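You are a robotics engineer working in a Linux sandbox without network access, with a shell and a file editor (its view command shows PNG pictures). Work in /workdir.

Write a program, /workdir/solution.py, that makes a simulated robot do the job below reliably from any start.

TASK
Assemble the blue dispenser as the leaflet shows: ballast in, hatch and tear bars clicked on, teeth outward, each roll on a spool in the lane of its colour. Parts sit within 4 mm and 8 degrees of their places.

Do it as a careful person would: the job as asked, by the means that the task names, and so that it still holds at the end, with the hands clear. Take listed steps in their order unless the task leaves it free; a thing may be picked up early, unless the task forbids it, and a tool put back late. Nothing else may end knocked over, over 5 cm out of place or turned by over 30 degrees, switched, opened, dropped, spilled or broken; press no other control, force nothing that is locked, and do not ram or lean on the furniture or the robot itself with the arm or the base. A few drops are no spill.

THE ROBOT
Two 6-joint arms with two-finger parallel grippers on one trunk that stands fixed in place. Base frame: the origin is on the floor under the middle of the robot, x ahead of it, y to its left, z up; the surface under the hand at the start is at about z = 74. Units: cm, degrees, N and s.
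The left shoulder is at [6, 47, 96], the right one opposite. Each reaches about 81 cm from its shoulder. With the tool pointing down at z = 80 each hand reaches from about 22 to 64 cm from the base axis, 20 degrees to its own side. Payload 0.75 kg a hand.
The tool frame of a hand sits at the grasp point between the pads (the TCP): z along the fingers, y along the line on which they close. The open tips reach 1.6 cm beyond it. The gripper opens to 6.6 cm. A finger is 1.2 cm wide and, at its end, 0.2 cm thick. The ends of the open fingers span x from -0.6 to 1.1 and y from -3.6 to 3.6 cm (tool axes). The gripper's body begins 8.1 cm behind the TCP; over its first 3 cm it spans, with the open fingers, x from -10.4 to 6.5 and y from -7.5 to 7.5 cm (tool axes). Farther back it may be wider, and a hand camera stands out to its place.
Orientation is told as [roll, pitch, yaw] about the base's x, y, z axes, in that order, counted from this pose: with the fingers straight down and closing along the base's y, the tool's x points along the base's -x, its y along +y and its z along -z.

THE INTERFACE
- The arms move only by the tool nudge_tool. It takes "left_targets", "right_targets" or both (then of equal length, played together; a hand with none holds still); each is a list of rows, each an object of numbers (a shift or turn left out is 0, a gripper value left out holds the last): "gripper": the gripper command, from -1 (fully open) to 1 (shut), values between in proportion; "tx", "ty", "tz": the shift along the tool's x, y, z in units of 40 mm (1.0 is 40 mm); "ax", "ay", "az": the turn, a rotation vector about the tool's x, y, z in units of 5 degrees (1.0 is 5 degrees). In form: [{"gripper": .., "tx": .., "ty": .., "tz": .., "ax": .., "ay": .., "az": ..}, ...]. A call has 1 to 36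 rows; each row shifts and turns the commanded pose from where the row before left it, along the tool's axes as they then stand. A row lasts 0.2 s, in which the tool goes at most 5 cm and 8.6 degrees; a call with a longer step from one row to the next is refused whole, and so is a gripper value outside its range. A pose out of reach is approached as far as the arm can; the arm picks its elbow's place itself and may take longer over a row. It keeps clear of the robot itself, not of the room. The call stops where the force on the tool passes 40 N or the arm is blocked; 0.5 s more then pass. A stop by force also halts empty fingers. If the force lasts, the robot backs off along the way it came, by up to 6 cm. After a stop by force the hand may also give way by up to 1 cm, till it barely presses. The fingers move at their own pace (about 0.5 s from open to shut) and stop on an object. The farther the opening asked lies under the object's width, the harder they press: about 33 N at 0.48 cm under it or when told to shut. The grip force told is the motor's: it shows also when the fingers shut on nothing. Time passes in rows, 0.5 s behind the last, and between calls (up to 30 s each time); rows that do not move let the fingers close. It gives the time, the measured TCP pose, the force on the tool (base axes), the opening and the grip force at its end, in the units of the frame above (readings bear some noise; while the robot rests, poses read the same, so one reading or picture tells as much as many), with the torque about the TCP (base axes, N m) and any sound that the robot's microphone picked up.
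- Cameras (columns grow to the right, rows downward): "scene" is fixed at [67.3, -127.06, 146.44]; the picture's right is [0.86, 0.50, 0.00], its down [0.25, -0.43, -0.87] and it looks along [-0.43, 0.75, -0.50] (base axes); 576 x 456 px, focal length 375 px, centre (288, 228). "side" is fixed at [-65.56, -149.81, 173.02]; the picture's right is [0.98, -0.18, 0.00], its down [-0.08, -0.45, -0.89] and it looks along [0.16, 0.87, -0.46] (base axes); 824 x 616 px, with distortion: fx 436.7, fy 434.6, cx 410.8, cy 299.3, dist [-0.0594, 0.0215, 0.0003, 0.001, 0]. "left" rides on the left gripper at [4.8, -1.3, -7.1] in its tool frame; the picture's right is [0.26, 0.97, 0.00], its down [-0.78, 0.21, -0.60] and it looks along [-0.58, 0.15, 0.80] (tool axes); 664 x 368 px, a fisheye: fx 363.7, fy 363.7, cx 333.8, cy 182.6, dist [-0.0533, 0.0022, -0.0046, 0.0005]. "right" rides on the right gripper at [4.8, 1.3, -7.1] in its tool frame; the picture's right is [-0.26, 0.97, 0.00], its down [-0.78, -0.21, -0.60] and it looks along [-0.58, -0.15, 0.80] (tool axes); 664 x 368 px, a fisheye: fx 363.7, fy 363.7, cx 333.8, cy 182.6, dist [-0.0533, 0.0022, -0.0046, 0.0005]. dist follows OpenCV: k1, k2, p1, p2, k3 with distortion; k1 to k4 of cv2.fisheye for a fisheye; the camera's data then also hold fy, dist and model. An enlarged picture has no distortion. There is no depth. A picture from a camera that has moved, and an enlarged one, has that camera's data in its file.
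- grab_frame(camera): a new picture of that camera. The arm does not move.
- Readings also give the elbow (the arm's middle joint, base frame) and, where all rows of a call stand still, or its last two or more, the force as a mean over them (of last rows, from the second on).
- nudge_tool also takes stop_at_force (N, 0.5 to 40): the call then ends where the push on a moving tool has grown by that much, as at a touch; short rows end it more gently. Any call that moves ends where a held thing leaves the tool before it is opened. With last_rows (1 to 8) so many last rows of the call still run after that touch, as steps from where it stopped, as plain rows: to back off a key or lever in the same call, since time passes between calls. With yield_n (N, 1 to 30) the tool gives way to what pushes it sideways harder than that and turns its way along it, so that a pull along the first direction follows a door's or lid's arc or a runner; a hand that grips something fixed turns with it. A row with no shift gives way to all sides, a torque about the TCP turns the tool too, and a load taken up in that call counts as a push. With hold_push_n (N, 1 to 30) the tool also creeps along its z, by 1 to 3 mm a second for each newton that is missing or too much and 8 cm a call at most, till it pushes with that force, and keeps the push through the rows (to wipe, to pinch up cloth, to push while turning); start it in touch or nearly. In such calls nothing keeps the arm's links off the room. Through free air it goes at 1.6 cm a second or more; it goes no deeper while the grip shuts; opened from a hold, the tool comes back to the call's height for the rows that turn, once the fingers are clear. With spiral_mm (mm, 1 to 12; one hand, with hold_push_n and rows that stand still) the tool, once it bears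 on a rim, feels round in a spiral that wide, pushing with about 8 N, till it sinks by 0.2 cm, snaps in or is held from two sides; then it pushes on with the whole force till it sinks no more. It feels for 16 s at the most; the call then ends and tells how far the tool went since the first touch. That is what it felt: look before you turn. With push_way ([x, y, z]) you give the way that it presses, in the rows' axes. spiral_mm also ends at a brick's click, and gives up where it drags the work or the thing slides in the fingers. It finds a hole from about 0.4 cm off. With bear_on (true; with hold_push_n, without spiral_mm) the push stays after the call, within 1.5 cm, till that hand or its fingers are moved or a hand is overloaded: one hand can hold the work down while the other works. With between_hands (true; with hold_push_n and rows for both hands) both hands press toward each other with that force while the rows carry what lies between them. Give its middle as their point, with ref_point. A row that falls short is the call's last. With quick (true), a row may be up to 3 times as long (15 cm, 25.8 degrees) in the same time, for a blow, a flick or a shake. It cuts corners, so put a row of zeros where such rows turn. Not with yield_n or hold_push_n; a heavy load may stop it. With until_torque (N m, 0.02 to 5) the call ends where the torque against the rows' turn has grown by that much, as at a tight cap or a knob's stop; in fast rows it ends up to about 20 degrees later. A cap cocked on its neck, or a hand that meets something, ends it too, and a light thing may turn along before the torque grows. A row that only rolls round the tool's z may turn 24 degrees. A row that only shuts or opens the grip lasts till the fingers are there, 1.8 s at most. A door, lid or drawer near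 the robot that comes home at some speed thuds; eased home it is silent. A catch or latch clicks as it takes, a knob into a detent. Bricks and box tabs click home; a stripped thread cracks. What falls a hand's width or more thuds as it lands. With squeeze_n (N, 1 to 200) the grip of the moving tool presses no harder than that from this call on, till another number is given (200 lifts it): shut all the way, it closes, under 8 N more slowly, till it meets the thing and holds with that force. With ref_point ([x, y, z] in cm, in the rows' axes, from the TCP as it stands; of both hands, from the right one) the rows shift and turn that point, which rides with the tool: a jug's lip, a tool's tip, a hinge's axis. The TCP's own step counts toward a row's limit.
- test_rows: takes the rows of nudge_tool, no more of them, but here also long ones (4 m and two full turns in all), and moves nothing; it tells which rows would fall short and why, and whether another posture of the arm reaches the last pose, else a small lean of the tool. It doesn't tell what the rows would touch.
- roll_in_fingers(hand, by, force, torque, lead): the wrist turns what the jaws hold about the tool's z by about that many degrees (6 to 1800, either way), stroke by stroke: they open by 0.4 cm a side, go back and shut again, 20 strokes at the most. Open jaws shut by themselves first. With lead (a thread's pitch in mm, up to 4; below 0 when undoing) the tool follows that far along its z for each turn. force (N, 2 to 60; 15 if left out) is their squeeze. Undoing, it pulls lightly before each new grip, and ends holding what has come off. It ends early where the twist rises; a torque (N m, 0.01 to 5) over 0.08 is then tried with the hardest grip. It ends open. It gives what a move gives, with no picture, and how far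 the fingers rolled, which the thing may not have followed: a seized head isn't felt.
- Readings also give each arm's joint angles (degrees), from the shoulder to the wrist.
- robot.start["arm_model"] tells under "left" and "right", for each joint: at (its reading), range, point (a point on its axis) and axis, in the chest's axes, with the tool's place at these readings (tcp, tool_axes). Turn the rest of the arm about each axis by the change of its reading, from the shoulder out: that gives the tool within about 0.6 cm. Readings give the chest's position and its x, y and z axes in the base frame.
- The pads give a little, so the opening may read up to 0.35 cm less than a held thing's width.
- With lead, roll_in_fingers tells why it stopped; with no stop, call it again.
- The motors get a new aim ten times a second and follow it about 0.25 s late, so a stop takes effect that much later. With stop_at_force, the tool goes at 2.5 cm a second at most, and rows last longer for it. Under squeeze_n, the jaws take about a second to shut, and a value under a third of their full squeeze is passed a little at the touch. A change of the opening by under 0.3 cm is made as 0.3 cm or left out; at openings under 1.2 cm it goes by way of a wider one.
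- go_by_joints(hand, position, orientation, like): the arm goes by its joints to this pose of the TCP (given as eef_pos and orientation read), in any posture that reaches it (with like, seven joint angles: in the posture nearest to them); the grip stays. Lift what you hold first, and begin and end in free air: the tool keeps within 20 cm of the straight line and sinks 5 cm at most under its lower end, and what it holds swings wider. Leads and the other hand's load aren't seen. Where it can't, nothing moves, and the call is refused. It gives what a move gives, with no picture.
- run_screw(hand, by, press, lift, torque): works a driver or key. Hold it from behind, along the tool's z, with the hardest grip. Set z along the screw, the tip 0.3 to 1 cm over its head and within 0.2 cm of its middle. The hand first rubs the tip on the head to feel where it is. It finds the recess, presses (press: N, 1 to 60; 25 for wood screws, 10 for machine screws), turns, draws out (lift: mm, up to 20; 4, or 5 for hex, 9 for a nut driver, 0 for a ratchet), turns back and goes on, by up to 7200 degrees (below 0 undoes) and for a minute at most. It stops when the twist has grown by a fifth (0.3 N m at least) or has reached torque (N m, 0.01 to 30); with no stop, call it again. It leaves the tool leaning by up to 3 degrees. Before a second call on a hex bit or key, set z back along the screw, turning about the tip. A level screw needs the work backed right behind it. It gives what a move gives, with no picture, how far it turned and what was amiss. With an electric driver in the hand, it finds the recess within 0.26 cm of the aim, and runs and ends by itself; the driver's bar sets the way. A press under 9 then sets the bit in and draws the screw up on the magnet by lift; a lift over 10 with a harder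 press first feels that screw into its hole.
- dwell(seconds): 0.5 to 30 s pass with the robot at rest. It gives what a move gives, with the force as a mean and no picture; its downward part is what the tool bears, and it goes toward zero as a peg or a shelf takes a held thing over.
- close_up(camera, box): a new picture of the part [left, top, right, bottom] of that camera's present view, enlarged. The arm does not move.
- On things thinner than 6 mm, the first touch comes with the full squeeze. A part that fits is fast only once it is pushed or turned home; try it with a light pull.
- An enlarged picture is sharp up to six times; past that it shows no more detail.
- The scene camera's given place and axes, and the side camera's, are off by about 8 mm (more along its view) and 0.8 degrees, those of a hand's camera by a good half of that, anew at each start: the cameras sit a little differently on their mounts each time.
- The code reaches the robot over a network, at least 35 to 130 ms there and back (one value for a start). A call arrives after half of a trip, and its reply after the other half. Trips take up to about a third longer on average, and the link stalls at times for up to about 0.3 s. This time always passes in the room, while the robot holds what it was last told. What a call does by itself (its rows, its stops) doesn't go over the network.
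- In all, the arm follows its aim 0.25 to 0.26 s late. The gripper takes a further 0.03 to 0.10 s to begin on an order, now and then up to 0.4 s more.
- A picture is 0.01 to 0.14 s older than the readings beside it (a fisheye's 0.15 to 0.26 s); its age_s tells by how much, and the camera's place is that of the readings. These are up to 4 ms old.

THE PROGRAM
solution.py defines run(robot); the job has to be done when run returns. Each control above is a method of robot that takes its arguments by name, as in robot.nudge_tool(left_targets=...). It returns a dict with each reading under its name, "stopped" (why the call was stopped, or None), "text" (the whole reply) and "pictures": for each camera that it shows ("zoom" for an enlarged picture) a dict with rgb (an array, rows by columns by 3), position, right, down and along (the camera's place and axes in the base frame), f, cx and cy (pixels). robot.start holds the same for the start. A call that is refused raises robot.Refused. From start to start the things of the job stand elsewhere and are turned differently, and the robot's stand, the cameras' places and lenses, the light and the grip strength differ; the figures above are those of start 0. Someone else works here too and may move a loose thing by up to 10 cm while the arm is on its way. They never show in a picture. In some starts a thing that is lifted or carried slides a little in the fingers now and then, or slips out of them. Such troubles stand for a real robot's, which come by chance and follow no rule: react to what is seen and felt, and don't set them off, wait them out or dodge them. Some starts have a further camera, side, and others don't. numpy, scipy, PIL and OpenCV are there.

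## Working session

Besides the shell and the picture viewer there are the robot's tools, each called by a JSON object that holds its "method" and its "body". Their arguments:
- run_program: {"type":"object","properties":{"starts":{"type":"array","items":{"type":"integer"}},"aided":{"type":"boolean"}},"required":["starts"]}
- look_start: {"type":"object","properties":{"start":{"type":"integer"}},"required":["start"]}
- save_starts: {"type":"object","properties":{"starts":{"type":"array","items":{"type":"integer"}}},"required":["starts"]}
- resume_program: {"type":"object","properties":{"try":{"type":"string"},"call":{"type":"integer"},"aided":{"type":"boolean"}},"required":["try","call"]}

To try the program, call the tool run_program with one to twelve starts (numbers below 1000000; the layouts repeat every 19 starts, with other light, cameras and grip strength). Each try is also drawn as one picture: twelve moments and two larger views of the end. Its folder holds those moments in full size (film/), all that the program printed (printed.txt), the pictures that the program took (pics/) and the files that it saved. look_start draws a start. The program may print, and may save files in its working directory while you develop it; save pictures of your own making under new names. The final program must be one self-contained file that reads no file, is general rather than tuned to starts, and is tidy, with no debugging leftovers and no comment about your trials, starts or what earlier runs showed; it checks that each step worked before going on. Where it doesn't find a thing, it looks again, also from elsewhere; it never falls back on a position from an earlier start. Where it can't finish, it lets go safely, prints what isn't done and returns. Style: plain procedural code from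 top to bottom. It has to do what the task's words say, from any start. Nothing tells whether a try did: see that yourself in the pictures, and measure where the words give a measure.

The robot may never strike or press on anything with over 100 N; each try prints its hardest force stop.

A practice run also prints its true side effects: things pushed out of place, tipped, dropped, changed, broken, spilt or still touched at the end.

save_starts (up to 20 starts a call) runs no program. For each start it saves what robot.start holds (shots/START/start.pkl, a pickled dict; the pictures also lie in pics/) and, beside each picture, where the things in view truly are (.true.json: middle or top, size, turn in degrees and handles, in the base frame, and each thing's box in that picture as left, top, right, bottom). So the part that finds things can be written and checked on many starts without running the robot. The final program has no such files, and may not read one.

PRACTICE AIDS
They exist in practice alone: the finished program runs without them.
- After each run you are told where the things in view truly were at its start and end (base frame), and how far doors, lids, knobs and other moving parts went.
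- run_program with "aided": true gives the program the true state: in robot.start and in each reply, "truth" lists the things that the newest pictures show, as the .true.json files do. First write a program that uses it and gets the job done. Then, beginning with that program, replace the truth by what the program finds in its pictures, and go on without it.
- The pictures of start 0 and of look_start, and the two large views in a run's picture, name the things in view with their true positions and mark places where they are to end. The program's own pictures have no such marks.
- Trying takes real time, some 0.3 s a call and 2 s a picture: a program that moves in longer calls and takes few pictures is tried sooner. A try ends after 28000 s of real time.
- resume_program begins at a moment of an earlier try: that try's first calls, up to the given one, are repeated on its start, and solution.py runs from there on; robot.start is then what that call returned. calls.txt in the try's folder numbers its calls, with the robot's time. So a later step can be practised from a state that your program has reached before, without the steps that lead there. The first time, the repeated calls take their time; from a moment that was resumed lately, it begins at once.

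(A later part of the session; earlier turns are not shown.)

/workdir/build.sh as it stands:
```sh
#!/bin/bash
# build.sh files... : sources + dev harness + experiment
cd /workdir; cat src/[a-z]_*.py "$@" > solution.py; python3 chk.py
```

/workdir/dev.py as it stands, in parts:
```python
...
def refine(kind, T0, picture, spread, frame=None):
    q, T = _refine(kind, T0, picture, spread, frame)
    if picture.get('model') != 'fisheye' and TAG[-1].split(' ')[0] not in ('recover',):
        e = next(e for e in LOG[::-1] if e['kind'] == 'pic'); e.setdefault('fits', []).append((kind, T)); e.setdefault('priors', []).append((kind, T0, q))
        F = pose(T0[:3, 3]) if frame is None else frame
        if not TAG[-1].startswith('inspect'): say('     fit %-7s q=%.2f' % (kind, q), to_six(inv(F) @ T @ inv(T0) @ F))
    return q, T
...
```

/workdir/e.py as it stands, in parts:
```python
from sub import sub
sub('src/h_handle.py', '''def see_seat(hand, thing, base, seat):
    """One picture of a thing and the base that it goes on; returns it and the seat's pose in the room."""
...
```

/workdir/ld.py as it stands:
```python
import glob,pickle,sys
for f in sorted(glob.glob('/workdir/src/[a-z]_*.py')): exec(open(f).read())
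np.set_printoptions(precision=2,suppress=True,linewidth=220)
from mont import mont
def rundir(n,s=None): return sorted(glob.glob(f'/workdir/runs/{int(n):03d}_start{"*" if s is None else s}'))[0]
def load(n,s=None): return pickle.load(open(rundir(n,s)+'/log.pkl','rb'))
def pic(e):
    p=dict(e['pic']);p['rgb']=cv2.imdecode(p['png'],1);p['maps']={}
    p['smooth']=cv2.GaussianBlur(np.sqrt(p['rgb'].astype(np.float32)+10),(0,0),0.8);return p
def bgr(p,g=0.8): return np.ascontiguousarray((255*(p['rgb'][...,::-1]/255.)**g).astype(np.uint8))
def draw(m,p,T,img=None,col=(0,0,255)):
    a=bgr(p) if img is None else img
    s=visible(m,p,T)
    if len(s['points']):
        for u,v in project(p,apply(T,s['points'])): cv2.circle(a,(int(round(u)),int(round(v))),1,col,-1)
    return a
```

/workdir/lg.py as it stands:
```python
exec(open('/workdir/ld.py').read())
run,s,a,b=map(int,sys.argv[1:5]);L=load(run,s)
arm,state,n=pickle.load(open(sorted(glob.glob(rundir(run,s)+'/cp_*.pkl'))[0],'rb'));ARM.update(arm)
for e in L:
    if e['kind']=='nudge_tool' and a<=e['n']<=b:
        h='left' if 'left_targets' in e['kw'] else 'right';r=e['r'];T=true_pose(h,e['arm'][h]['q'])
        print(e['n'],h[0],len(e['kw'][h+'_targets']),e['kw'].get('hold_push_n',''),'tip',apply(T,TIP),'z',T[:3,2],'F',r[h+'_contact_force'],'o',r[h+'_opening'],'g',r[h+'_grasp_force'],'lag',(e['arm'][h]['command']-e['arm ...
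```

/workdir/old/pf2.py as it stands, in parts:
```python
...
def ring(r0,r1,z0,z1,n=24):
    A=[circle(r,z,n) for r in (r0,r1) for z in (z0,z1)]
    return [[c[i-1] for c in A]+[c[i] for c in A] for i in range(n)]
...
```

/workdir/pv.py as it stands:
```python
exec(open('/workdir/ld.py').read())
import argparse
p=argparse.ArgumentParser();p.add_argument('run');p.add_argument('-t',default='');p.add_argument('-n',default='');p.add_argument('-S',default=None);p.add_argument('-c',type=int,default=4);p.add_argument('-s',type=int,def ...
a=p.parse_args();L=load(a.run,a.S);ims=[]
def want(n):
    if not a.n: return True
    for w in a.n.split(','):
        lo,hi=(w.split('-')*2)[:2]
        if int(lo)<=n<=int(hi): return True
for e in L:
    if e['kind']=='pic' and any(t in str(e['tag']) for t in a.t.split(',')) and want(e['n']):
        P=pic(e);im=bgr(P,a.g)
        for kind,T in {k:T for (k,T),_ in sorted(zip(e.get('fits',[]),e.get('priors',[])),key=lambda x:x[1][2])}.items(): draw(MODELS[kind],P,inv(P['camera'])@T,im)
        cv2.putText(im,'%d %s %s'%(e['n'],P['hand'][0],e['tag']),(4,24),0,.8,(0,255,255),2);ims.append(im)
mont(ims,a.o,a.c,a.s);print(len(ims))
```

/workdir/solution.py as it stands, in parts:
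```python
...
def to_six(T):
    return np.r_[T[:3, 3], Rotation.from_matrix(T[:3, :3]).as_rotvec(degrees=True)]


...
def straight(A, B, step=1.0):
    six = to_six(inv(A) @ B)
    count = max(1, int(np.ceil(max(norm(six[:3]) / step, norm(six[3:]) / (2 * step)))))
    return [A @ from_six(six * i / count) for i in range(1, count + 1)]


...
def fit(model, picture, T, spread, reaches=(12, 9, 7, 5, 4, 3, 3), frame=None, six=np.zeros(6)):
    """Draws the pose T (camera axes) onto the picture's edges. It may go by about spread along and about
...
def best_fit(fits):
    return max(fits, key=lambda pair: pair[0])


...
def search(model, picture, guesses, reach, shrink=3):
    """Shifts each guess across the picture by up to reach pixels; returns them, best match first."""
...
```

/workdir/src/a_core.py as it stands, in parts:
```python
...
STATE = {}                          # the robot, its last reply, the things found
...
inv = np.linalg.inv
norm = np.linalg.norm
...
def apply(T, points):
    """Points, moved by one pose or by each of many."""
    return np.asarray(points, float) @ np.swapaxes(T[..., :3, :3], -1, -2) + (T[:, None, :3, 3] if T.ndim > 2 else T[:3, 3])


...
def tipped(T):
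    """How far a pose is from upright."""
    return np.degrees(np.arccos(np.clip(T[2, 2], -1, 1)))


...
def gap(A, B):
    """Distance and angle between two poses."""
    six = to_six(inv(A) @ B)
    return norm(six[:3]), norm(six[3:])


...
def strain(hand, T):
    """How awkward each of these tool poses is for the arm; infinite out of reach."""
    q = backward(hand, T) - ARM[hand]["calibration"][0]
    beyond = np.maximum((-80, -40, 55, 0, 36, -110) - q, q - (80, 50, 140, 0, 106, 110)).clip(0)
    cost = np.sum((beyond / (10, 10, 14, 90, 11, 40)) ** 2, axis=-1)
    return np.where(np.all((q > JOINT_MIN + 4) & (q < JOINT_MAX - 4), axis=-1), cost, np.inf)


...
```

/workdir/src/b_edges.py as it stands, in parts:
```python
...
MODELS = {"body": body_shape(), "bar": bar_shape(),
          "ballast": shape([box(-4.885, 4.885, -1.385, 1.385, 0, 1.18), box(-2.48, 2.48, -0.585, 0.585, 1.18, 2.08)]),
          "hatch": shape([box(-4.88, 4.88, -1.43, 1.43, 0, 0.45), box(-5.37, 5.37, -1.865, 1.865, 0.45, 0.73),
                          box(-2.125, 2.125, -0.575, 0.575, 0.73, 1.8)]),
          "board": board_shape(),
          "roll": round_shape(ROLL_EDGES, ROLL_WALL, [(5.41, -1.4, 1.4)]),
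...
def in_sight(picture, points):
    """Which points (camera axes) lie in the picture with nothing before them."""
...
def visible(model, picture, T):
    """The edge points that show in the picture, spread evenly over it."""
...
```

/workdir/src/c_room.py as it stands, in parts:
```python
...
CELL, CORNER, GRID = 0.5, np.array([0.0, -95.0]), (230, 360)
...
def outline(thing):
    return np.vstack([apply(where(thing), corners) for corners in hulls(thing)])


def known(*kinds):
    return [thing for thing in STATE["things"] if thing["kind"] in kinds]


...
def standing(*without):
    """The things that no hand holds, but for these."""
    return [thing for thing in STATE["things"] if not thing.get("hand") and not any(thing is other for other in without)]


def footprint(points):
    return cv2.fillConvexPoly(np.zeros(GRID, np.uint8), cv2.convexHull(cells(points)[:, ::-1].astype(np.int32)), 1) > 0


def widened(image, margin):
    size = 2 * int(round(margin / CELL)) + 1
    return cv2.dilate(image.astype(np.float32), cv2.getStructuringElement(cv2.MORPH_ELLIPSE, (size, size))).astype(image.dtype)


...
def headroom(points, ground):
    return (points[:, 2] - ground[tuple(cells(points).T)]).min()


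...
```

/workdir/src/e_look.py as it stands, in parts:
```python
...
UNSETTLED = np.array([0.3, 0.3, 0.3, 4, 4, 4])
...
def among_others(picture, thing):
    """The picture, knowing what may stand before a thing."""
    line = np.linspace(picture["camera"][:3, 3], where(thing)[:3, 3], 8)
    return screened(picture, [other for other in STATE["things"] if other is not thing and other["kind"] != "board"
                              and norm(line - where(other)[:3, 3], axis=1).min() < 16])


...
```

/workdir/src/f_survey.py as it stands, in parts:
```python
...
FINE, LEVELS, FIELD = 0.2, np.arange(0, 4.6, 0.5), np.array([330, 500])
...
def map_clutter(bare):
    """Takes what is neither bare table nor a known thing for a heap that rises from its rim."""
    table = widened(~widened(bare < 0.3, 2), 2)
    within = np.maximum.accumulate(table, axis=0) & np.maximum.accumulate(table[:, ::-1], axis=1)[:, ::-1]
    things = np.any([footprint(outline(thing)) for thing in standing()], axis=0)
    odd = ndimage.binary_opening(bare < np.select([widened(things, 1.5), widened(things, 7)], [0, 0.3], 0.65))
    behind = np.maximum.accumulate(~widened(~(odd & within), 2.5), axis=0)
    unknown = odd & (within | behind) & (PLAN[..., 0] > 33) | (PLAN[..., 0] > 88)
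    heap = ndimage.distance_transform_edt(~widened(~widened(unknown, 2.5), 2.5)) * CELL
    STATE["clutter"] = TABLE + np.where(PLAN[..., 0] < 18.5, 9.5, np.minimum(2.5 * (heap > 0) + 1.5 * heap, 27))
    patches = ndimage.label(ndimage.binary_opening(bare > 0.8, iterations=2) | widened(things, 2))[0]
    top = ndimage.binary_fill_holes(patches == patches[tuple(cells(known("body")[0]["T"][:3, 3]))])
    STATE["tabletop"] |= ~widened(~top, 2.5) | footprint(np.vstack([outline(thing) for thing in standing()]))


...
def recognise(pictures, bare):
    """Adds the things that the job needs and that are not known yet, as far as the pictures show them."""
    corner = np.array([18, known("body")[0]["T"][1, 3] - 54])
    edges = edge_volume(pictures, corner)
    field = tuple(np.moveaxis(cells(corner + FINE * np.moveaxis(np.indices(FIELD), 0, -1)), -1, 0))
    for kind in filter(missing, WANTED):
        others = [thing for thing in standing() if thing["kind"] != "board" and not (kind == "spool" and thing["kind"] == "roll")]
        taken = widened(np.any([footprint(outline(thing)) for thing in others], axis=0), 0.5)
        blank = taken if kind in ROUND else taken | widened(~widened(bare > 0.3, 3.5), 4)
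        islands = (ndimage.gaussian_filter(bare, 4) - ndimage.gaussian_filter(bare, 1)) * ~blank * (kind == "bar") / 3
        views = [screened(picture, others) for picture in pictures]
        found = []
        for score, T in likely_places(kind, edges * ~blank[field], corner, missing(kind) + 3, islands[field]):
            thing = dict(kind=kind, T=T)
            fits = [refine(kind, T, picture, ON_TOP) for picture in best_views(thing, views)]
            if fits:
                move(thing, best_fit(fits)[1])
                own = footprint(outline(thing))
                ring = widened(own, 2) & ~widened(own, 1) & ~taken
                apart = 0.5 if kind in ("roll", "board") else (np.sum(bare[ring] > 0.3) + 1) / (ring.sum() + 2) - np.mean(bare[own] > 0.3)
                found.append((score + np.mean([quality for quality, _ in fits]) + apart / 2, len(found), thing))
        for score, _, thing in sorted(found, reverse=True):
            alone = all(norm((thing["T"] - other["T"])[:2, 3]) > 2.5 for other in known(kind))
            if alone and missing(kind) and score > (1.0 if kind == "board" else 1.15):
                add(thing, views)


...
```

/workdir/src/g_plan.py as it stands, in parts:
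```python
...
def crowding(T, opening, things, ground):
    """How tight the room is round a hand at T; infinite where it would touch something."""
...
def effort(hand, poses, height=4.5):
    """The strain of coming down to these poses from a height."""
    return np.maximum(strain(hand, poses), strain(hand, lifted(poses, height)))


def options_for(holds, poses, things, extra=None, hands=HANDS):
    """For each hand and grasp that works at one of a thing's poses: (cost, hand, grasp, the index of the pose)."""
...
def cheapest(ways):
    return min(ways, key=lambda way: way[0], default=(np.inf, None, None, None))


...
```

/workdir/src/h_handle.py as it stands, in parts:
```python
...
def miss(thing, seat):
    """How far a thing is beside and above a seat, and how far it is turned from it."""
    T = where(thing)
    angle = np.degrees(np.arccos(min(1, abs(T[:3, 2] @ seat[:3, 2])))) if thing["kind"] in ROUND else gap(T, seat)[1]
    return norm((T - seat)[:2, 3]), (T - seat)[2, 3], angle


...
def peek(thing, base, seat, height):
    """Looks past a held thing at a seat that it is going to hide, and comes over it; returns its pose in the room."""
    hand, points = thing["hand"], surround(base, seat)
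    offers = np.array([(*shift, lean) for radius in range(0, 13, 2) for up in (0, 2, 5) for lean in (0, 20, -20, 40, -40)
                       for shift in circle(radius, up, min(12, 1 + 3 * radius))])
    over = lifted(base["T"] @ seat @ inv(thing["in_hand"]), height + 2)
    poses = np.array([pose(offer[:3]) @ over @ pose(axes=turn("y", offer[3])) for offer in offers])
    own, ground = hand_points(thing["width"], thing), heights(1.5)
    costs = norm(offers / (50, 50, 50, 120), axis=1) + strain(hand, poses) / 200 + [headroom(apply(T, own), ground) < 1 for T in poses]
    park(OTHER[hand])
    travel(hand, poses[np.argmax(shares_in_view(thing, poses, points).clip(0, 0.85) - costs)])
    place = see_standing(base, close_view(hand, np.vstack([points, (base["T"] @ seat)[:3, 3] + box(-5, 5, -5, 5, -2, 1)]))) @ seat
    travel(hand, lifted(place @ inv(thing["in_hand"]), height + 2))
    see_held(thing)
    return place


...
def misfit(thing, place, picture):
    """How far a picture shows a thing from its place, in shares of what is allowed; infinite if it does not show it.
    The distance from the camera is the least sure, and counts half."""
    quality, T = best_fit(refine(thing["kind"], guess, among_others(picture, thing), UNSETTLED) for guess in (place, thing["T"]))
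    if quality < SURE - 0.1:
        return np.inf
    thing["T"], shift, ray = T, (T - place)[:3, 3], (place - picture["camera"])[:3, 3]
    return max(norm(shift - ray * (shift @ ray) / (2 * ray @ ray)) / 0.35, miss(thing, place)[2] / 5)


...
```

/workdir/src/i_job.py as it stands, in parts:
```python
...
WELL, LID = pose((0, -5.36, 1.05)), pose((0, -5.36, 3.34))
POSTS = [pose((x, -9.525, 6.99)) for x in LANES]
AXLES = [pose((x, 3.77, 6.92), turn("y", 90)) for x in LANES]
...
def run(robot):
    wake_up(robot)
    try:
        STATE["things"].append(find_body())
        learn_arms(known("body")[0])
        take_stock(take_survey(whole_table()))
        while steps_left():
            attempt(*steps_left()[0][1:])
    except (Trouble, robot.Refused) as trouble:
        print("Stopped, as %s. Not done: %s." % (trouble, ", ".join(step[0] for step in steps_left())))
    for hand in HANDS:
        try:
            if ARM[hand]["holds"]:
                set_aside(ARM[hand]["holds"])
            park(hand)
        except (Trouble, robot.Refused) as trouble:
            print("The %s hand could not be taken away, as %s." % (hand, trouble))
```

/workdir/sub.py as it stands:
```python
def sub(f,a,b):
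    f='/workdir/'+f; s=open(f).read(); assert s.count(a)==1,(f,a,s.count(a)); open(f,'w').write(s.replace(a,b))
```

```bash
cd /workdir && python3 lg.py 34 78 253 262; python3 - <<'E'
exec(open('/workdir/ld.py').read())
L=load(34,78)
for e in L:
    if e['kind']!='pic' and 254<=e['n']<=259:
        print(e['n'],e['arm']['right']['q'],e['arm']['right']['command'],e['r']['right_contact_force'],e['r']['right_ft_torque'],e['r']['right_elbow'], e['r']['left_eef_pos'])
        if e['n']==258:
            for r in e['kw']['right_targets'][:8]: print('   ',np.array(list(r.values())))
    if e['kind']=='pic' and e['n'] in(257,260):
        print([(k,T[:3,3].round(1),round(tipped(T))) for k,T,h in e['things'] if k in('body','roll','spool')])
E
python3 pv.py 34 -S 78 -n 255-260 -s 500; grep "^258 " runs/034_start78/calls.txt; ls runs/034_start78/film
```

```text
253 r 5  tip [ 71.15 -40.49  76.15] z [ 0.6  -0.34 -0.72] F [-18.4, -5.5, 5.5] o 1.5 g 33.1 lag [-0.   0.6 -0.3  0.2 -0.4 -0.2]
254 r 6  tip [ 70.83 -40.9   79.64] z [ 0.59 -0.35 -0.73] F [20.5, 6.1, -10.2] o 1.5 g 32.7 lag [ 0.2 -2.2  0.4 -0.7  0.2  0.6]
256 r 30  tip [39.75 16.21 84.97] z [ 0.62  0.32 -0.71] F [-1.3, -3.3, 2.9] o 1.46 g 33.0 lag [-0.4 -1.   1.4  1.1 -1.3  0.1]
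258 r 12  tip [39.22 15.   82.21] z [ 0.61  0.28 -0.74] F [-6.9, -21.7, -1.2] o 1.46 g 33.4 lag [-10.6  -2.5   7.7   4.8 -10.8  -7.3]
259 r 13  tip [48.34 10.91 82.72] z [ 0.6   0.33 -0.73] F [2.3, 5.1, 2.2] o 1.46 g 32.6 lag [-0.1  0.8 -0.   0.1 -0.2 -0.3]
261 r 5  tip [48.27 10.86 82.51] z [ 0.6   0.33 -0.73] F [-3.5, -4.6, 2.6] o 1.5 g 11.5 lag [-0.1  0.6  0.4 -0.3 -0.5  0.2]
262 r 3  tip [48.08 10.98 81.39] z [ 0.55  0.32 -0.77] F [-15.0, -26.2, 0.5] o 1.5 g 12.4 lag [-0.3  0.4 -0.1  0.1 -0.4 -0.3]
254 [  15.87   52.34   66.07  -49.34   37.82 -101.23] [  16.11   50.17   66.52  -50.     38.01 -100.62] [20.5, 6.1, -10.2] [0.07, -0.16, 0.21] [32.3, -39.5, 109.61] [27.91, 41.82, 98.28]
256 [  71.34   66.31   28.01  -35.35   53.76 -124.09] [  70.95   65.33   29.43  -34.24   52.47 -123.96] [-1.3, -3.3, 2.9] [-0.27, 0.14, -0.16] [15.6, -18.71, 102.6] [27.9, 41.82, 98.28]
[('body', array([50.2, -2.9, 74.1]), 0), ('roll', array([41. , 28.8, 75.5]), 0), ('roll', array([36.9, 19.8, 84.1]), 2), ('roll', array([57.4, 26.7, 75.5]), 0), ('spool', array([45.6, 14.6, 76.7]), 0), ('spool', array([55.9, 14.1, 76.7]), 0), ('spool', array([65.6, 13.7, 76.7]), 0)]
258 [  71.35   65.35   33.96  -35.7    52.4  -123.26] [  60.78   62.81   41.66  -30.9    41.57 -130.57] [-6.9, -21.7, -1.2] [0.18, -0.16, 0.13] [15.5, -18.8, 103.11] [27.9, 41.82, 98.3]
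    [ 0.59 -0.05 -0.79  0.21  0.24  0.11]
    [ 0.17  0.08 -0.35  0.   -0.   -0.  ]
    [ 0.24  0.55  0.36  0.03 -0.16  0.03]
    [ 0.23  0.51  0.3   0.04 -0.07  0.03]
    [ 0.23  0.52  0.28  0.04 -0.04  0.05]
    [ 0.23  0.54  0.26  0.03 -0.01  0.06]
    [-0.4   0.06  0.37 -0.12 -0.18 -0.07]
    [-0.4   0.05  0.37 -0.12 -0.18 -0.07]
259 [  61.12   62.05   40.14  -30.97   41.74 -130.25] [  60.99   62.81   40.13  -30.9    41.57 -130.57] [2.3, 5.1, 2.2] [-0.25, 0.11, -0.14] [20.09, -21.29, 104.82] [27.9, 41.82, 98.3]
[('body', array([50.2, -2.9, 74.1]), 0), ('roll', array([41. , 28.8, 75.5]), 0), ('roll', array([45.5, 14.5, 82. ]), 0), ('roll', array([57.4, 26.7, 75.5]), 0), ('spool', array([45.5, 14.6, 76.7]), 0), ('spool', array([55.9, 14.1, 76.7]), 0), ('spool', array([65.6, 13.7, 76.7]), 0)]
3
258 519.1 s nudge_tool
00_0s.png
01_30s.png
02_70s.png
03_115s.png
04_176s.png
05_255s.png
06_323s.png
07_452s.png
08_566s.png
09_702s.png
10_970s.png
11_1071s.png
```

View /workdir/v/a.png

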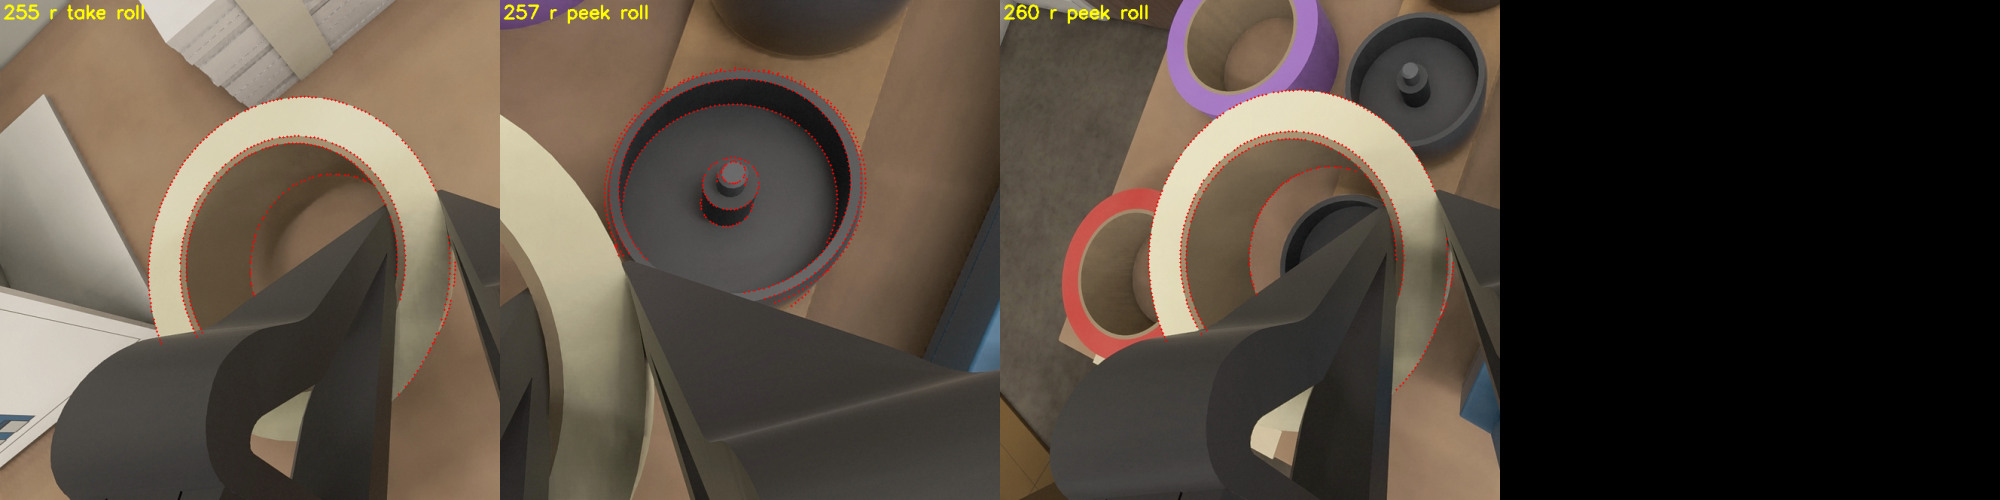

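```bash
cd /workdir && python3 - <<'E'
from sub import sub
sub('src/h_handle.py','strain(hand, poses) / 200','strain(hand, poses) / 80')
E
cat > fc.py <<'E'
exec(open('/workdir/ld.py').read())
STATE['random']=np.random.default_rng(0)
out=[]
for d in sorted(glob.glob('runs/034_start*'))[int(sys.argv[1])::2]:
    L=pickle.load(open(d+'/log.pkl','rb'))
    C=[e for e in L if e['kind']=='pic' and e['tag'].startswith('confirm') and 'fits' in e][1::2]
    for e in (C[0],C[-3],C[-1]):
        P=pic(e);B=max([(p[2],i,T) for i,((k,T),p) in enumerate(zip(e['fits'],e['priors'])) if k=='body'])[2]
        base=[dict(kind=k,T=T) for k,T,h in e['things']]
        for kind,seat in [('hatch',LID)]+[('bar',p) for p in POSTS]+[('reel',a) for a in AXLES]:
            place=B@seat;mine=[t for t in base if t['kind']==kind and gap(t['T'],place)[0]<1]
            th=dict(kind=kind,T=place);STATE['things']=[t for t in base if not any(t is m for m in mine)]+[th]
            Q=among_others(P,th);n=len(visible(MODELS[kind],Q,inv(P['camera'])@place)['points'])
            sh=in_sight(Q,apply(inv(P['camera']),outline(th))).mean()
            q,T=refine(kind,place,Q,UNSETTLED);s=(T-place)[:3,3];ray=(place-P['camera'])[:3,3];th['T']=T
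            out.append((d[5:],e['n'],kind,bool(mine),n,sh,q,max(norm(s-ray*(s@ray)/(2*ray@ray))/0.35,miss(th,place)[2]/5)))
pickle.dump(out,open('fc%s.pkl'%sys.argv[1],'wb'))
E
python3 fc.py 0 & python3 fc.py 1; wait; python3 - <<'E'
import pickle,numpy as np
np.set_printoptions(precision=2,suppress=True,linewidth=200)
o=pickle.load(open('/workdir/fc0.pkl','rb'))+pickle.load(open('/workdir/fc1.pkl','rb'))
for k in('hatch','bar','reel'):
    for t in(True,False):
        v=np.array([r[4:] for r in o if r[2]==k and r[3]==t and r[4]>40 and r[5]>0.25])
        print(k,t,len(v),'q',np.percentile(v[:,2],[0,5,50,95,100]),'m',np.percentile(v[:,3],[0,5,50,95,100]))
E
```

```text
hatch True 5 q [0.8  0.8  0.84 0.87 0.87] m [0.11 0.11 0.11 0.36 0.39]
hatch False 12 q [0.41 0.41 0.52 0.67 0.7 ] m [1.24 1.26 1.62 2.35 2.4 ]
bar True 12 q [0.76 0.76 0.88 0.98 1.  ] m [0.09 0.12 0.36 0.58 0.61]
bar False 36 q [0.32 0.39 0.49 0.59 0.64] m [0.29 0.48 1.25 2.36 2.47]
reel True 41 q [0.53 0.77 0.88 0.99 0.99] m [0.15 0.16 0.38 0.63 0.91]
reel False 33 q [0.12 0.14 0.38 0.75 0.79] m [0.09 0.2  1.15 3.29 3.61]
```

```bash
cd /workdir && python3 - <<'E'
exec(open('/workdir/ld.py').read())
rows={}
for d in sorted(glob.glob('runs/03[1-4]_start*')):
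    L=pickle.load(open(d+'/log.pkl','rb'))
    C=[e for e in L if e['kind']=='pic' and e['tag'].startswith('confirm') and 'fits' in e]
    for i,e in enumerate(C):
        f=[(p[2],p[0]) for p in e['priors'] if p[0]!='body']
        if f: rows.setdefault((max(f)[1],'far' if '034' in d and i%2 else 'near'),[]).append(max(f)[0])
for k,v in sorted(rows.items()): print(k,len(v),np.sort(v)[:6],np.median(v).round(2))
E
awk '{ if (length>130) c++; if (length>120) d++; if (length>m) m=length } END {print c,d,m}' src/*.py
```

```text
('ballast', 'far') 12 [0.86 0.87 0.87 0.95 0.96 0.96] 0.97
('ballast', 'near') 38 [0.73 0.77 0.77 0.78 0.8  0.8 ] 0.86
('bar', 'far') 36 [0.78 0.79 0.82 0.84 0.86 0.86] 0.97
('bar', 'near') 116 [0.61 0.75 0.75 0.76 0.77 0.78] 0.89
('hatch', 'far') 14 [0.84 0.89 0.9  0.9  0.91 0.91] 0.91
('hatch', 'near') 40 [0.81 0.82 0.83 0.84 0.84 0.85] 0.9
('reel', 'far') 36 [0.76 0.78 0.78 0.78 0.78 0.78] 0.87
('reel', 'near') 110 [0.81 0.82 0.83 0.85 0.85 0.85] 0.98
17 55 142
```

```bash
cd /workdir && python3 - <<'E'
from sub import sub
sub('src/h_handle.py','''    """How far a picture shows a thing from its place, in shares of what is allowed; infinite if it does not show it.
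    The distance from the camera is the least sure, and counts half."""''','''    """How badly a picture agrees with a thing at its place, in shares of what is allowed; infinite if it shows no such thing.
    The distance from the camera is the least sure, and counts half."""''')
sub('src/h_handle.py','/ 0.35, miss(thing, place)[2] / 5)','/ 0.35, miss(thing, place)[2] / 5, (1 - quality) / 0.38)')
E
awk 'length>130 {print FILENAME":"FNR": "$0}' src/*.py
```

```text
src/d_calib.py:11:     STATE.update(robot=robot, things=[], sightings=[], snapped=False, random=np.random.default_rng(0), tabletop=np.zeros(GRID, bool),
src/d_calib.py:32:     quality, T = best_fit(fit(model, picture, T, (5, 5, 5, 0.25, 0.25, 0.25)) for T in search(model, picture, guesses, 60, 2)[:20])
src/e_look.py:33:     quality, found = max(fits, key=lambda pair: pair[0] - 0.012 * norm(to_six(inv(frame) @ pair[1] @ inv(T) @ frame) / spread) ** 2)
src/f_survey.py:31:         plans = [on_plan(picture, np.log(picture["rgb"] + np.float32(8)), TABLE) for picture in pictures if picture["hand"] == hand]
src/f_survey.py:87:             spots = np.round(points[:, [2, 0, 1]] / (0.5, FINE, FINE) + (0, 80, 80)).astype(int).clip(0, (len(LEVELS) - 1, 160, 160))
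src/f_survey.py:89:             score = sum(padded[i, u:u + FIELD[0], v:v + FIELD[1]] * normal for (i, u, v), normal in zip(spots, normals)).real + bonus
src/f_survey.py:153:                 apart = 0.5 if kind in ("roll", "board") else (np.sum(bare[ring] > 0.3) + 1) / (ring.sum() + 2) - np.mean(bare[own] > 0.3)
src/f_survey.py:178:     fits = [refine(kind, where(roll), picture, TUMBLED) for roll in known("roll") if kind == "spool" and norm(where(roll)[:2, 3] - place) < 5]
src/f_survey.py:224:     unexplained = STATE["tabletop"] & (bare < 0.6) & ~widened(np.any([footprint(outline(thing)) for thing in standing()], axis=0), 1.5)
src/g_plan.py:16:                  "hatch": [((x, 0, 0.55), 1, 3.7, 5.4, 0) for x in (-4.2, 4.2)] + [((x, 0, 0.37), 2, 0.7, 2.2, 0) for x in (-3.8, 3.8)]
src/g_plan.py:54:     leans = [(turn("z", skew) @ turn("x", 90) @ turn("z", flip), (skew / 10) ** 2) for skew in (0, 12, -12, 24, -24) for flip in (0, 180)]
src/g_plan.py:87:         result[near] = np.min([(local[near] @ own[:, :3].T + own[:, 3]).max(1) for own in MODELS[thing["kind"]]["planes"]], axis=0)
src/g_plan.py:139:     first, second = (np.array([cost + (tight + hold["cost"]) / 2 + effort(hand, spots @ hold["G"]) for cost, hand, hold, _ in options])
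src/g_plan.py:145:         return cheapest((costs[k] - costs.min() + crowding(T @ options[k][2]["G"], options[k][2]["opening"], things, ground), options[k])
src/g_plan.py:253:         ways = [(place[0] - 8, picks[0], "place", place[3]) for place in options_for(usable, goals, things, extra, [thing["hand"]])]
src/h_handle.py:200:     costs = norm(offers / (50, 50, 50, 120), axis=1) + strain(hand, poses) / 80 + [headroom(apply(T, own), ground) < 1 for T in poses]
src/i_job.py:122:     """Lowers a roll, held gently so that it is round, until the inner finger nears the spool; tells whether it went on straight."""
```

```bash
cd /workdir && cp -r src old/src_034 && cat > e.py <<'E'
from sub import sub
sub('src/d_calib.py','''random=np.random.default_rng(0), tabletop=np.zeros(GRID, bool),
                 clutter=''','''random=np.random.default_rng(0),
                 tabletop=np.zeros(GRID, bool), clutter=''')
sub('src/d_calib.py','''    quality, T = best_fit(fit(model, picture, T, (5, 5, 5, 0.25, 0.25, 0.25)) for T in search(model, picture, guesses, 60, 2)[:20])
''','''    guesses = search(model, picture, guesses, 60, 2)[:20]
    quality, T = best_fit(fit(model, picture, T, (5, 5, 5, 0.25, 0.25, 0.25)) for T in guesses)
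''')
sub('src/e_look.py','''    quality, found = max(fits, key=lambda pair: pair[0] - 0.012 * norm(to_six(inv(frame) @ pair[1] @ inv(T) @ frame) / spread) ** 2)
''','''    marks = [quality - 0.012 * norm(to_six(inv(frame) @ found @ inv(T) @ frame) / spread) ** 2 for quality, found in fits]
    quality, found = fits[np.argmax(marks)]
''')
sub('src/f_survey.py','''TABLE) for picture in pictures if picture["hand"] == hand]''','''TABLE)
                 for picture in pictures if picture["hand"] == hand]''')
sub('src/f_survey.py','''            spots = np.round(points[:, [2, 0, 1]] / (0.5, FINE, FINE) + (0, 80, 80)).astype(int).clip(0, (len(LEVELS) - 1, 160, 160))
''','''            spots = np.round(points[:, [2, 0, 1]] / (0.5, FINE, FINE) + (0, 80, 80)).astype(int)
            spots = spots.clip(0, (len(LEVELS) - 1, 160, 160))
''')
sub('src/f_survey.py','''            score = sum(padded[i, u:u + FIELD[0], v:v + FIELD[1]] * normal for (i, u, v), normal in zip(spots, normals)).real + bonus
''','''            score = bonus + sum(padded[i, u:u + FIELD[0], v:v + FIELD[1]] * normal
                                for (i, u, v), normal in zip(spots, normals)).real
''')
sub('src/f_survey.py','''                apart = 0.5 if kind in ("roll", "board") else (np.sum(bare[ring] > 0.3) + 1) / (ring.sum() + 2) - np.mean(bare[own] > 0.3)
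                found.append((score + np.mean([quality for quality, _ in fits]) + apart / 2, len(found), thing))
''','''                apart = (np.sum(bare[ring] > 0.3) + 1) / (ring.sum() + 2) - np.mean(bare[own] > 0.3)
                score += np.mean([quality for quality, _ in fits]) + (0.25 if kind in ("roll", "board") else apart / 2)
                found.append((score, len(found), thing))
''')
sub('src/f_survey.py','''TUMBLED) for roll in known("roll") if kind == "spool" and''','''TUMBLED)
            for roll in known("roll") if kind == "spool" and''')
sub('src/c_room.py','''def widened(image, margin):''','''def covered(things):
    return np.any([footprint(outline(thing)) for thing in things], axis=0)


def widened(image, margin):''')
sub('src/f_survey.py','~widened(np.any([footprint(outline(thing)) for thing in standing()], axis=0), 1.5)','~widened(covered(standing()), 1.5)')
sub('src/f_survey.py','things = np.any([footprint(outline(thing)) for thing in standing()], axis=0)','things = covered(standing())')
sub('src/f_survey.py','widened(np.any([footprint(outline(thing)) for thing in others], axis=0), 0.5)','widened(covered(others), 0.5)')
sub('src/g_plan.py','''for x in (-4.2, 4.2)] + [((x, 0, 0.37)''','''for x in (-4.2, 4.2)]
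                 + [((x, 0, 0.37)''')
sub('src/g_plan.py','''(skew / 10) ** 2) for skew in''','''(skew / 10) ** 2)
             for skew in''')
sub('src/g_plan.py','''        result[near] = np.min([(local[near] @ own[:, :3].T + own[:, 3]).max(1) for own in MODELS[thing["kind"]]["planes"]], axis=0)
''','''        solids = MODELS[thing["kind"]]["planes"]
        result[near] = np.min([(local[near] @ own[:, :3].T + own[:, 3]).max(1) for own in solids], axis=0)
''')
sub('src/g_plan.py','''effort(hand, spots @ hold["G"]) for cost, hand, hold, _ in options])
                     for options in (picks, places))''','''effort(hand, spots @ hold["G"])
                               for cost, hand, hold, _ in options]) for options in (picks, places))''')
sub('src/g_plan.py','''        return cheapest((costs[k] - costs.min() + crowding(T @ options[k][2]["G"], options[k][2]["opening"], things, ground), options[k])
                        for k in np.argsort(costs)[:8] if costs[k] < np.inf)[:2]
''','''        shortlist = [(costs[k] - costs.min(), options[k]) for k in np.argsort(costs)[:8] if costs[k] < np.inf]
        return cheapest((cost + crowding(T @ option[2]["G"], option[2]["opening"], things, ground), option)
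                        for cost, option in shortlist)[:2]
''')
sub('src/g_plan.py','''"place", place[3]) for place in options_for(usable''','''"place", place[3])
                for place in options_for(usable''')
sub('src/h_handle.py','''    costs = norm(offers / (50, 50, 50, 120), axis=1) + strain(hand, poses) / 80 + [headroom(apply(T, own), ground) < 1 for T in poses]
''','''    too_low = [headroom(apply(T, own), ground) < 1 for T in poses]
    costs = norm(offers / (50, 50, 50, 120), axis=1) + strain(hand, poses) / 80 + too_low
''')
sub('src/i_job.py','''until the inner finger nears the spool; tells whether it went on straight."""''','''until the inner finger nears the spool;
    tells whether it went on straight."""''')
E
python3 e.py; ./build.sh; awk 'length>130' solution.py; wc solution.py; cat chk.py; head -30 off1.py
```

```text
unused: []
  2154  13775 106262 solution.py
import runpy,dis,builtins,types,sys
g=runpy.run_path('solution.py');code=compile(open('solution.py').read(),'s','exec');used=set()
def walk(c):
    for i in dis.get_instructions(c):
        if i.opname in('LOAD_GLOBAL','LOAD_NAME'):
            used.add(i.argval)
            if i.opname=='LOAD_GLOBAL' and i.argval not in g and not hasattr(builtins,i.argval) and i.argval not in('CP','experiment'): print('UNDEFINED',i.argval,c.co_name)
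    for k in c.co_consts:
        if isinstance(k,types.CodeType): walk(k)
walk(code);print('unused:',[n for n in g if n not in used and not n.startswith('__') and n!='run'])
exec(open('ld.py').read()); exec(open('exp.py').read())
import time
def setup(s):
    st=pickle.load(open(f'shots/{s}/start.pkl','rb'))
    import json
    tr={}
    for f in glob.glob(f'shots/{s}/**/*.true.json',recursive=True):
        j=json.load(open(f)); j=j if isinstance(j,list) else j.get('things',j)
        for t in j: tr[(t['name'],tuple(t.get('centre',t.get('middle',()))))]=t
    STATE.clear(); things_from_truth(list(tr.values())); STATE.pop('clutter')
    for h in HANDS: ARM[h]=dict(calibration=np.array([np.zeros(6),FLEX,np.zeros(6)]),holds=None,opening=6.6,q=np.array([0,0,90,0,90,0.]))
    return list(tr.values())
def tl(g): 
    return '%d/%d'%(round(np.degrees(np.arccos(min(1,abs(g['G'][2,2]))))),round(g['width']*10))
def best(a,b):
    d=[(x[0]+y[0],x[1],x[2]) for x in a for y in b if x[1]==y[1] and x[2] is y[2]]
    s='pick %s place %s'%([ '%s%.1f:%s'%(h[0],o[0],tl(o[2])) for h in HANDS for o in [x for x in a if x[1]==h][:1]],[ '%s%.1f:%s'%(h[0],o[0],tl(o[2])) for h in HANDS for o in [x for x in b if x[1]==h][:1]])
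    if d: c,h,g=min(d,key=lambda x:x[0]); s+=' direct %s %.1f %s'%(h,c,tl(g))
    else: s+=' NO DIRECT'
    return s
if __name__=='__main__':
  for s in map(int,sys.argv[1:]):
    t0=time.time();setup(s);B=find('body')[0]['T'];print('==',s,B[:2,3],heading(B[:3,0]).round())
    for name,S in (('weight',pose((0,-5.36,1.9))),('hatch',pose((0,-5.36,3.34)))):
        t=find(name)[0];H=grasps_from_above(t['kind'])
        print(' ',name,best(options_for(H,alike(t['kind'],t['T']),[t]),options_for(H,alike(t['kind'],B@S),[t],0.4)))
    H=grasps_from_above('bar')
    for t,x in zip(find('tear'),LANES): print('  bar',best(options_for(H,[t['T']],[t]),options_for([g for g in H if g['cost']<ROUGH],[B@pose((x,-9.525,6.99))],[t],0.8)))
    H=grasps_across_faces()
    for x in LANES:
```

```bash
cd /workdir && python3 - <<'E'
from sub import sub
sub('src/i_job.py','''    except (Trouble, robot.Refused) as trouble:
        print("Stopped''','''    except Exception as trouble:
        print("Stopped''')
E
./build.sh; tail -22 solution.py; python3 off2.py 1 | tail -4
```

```text
unused: []
        except Trouble as trouble:
            print("Looking again, as %s." % trouble)
    raise Trouble("a step failed again and again")


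def run(robot):
    wake_up(robot)
    try:
        STATE["things"].append(find_body())
        learn_arms(known("body")[0])
        take_stock(take_survey(whole_table()))
        while steps_left():
            attempt(*steps_left()[0][1:])
    except Exception as trouble:
        print("Stopped, as %s. Not done: %s." % (trouble, ", ".join(step[0] for step in steps_left())))
    for hand in HANDS:
        try:
            if ARM[hand]["holds"]:
                set_aside(ARM[hand]["holds"])
            park(hand)
        except (Trouble, robot.Refused) as trouble:
            print("The %s hand could not be taken away, as %s." % (hand, trouble))
1 68s W r14/12(1) =14/0 | H r14/12(1) =14/0 | B r0/34(0) =0/0 | B r0/34(0) >[30,-7] l14/34(1) =14/0 | B r14/34(1) >[30,-7] l14/34(1) =14/0 | 
    R r0/15(0) >[32,-13] l26/15(1) =26/0 | L l26/19(1) pass[32,-2,89 top16 s1,0] pass[39,4,87 top32 s0,0] =40/0 | S l0/16(0) =0/0 | 
    R l36/15(3) =36/0 | L r36/19(3) pass[30,-2,86 top11 s1,0] =52/1 | S l0/16(0) =0/0 | 
    R l0/15(0) =0/0 | L l0/19(0) pass[39,-4,91 top10 s1,0] =40/0
```

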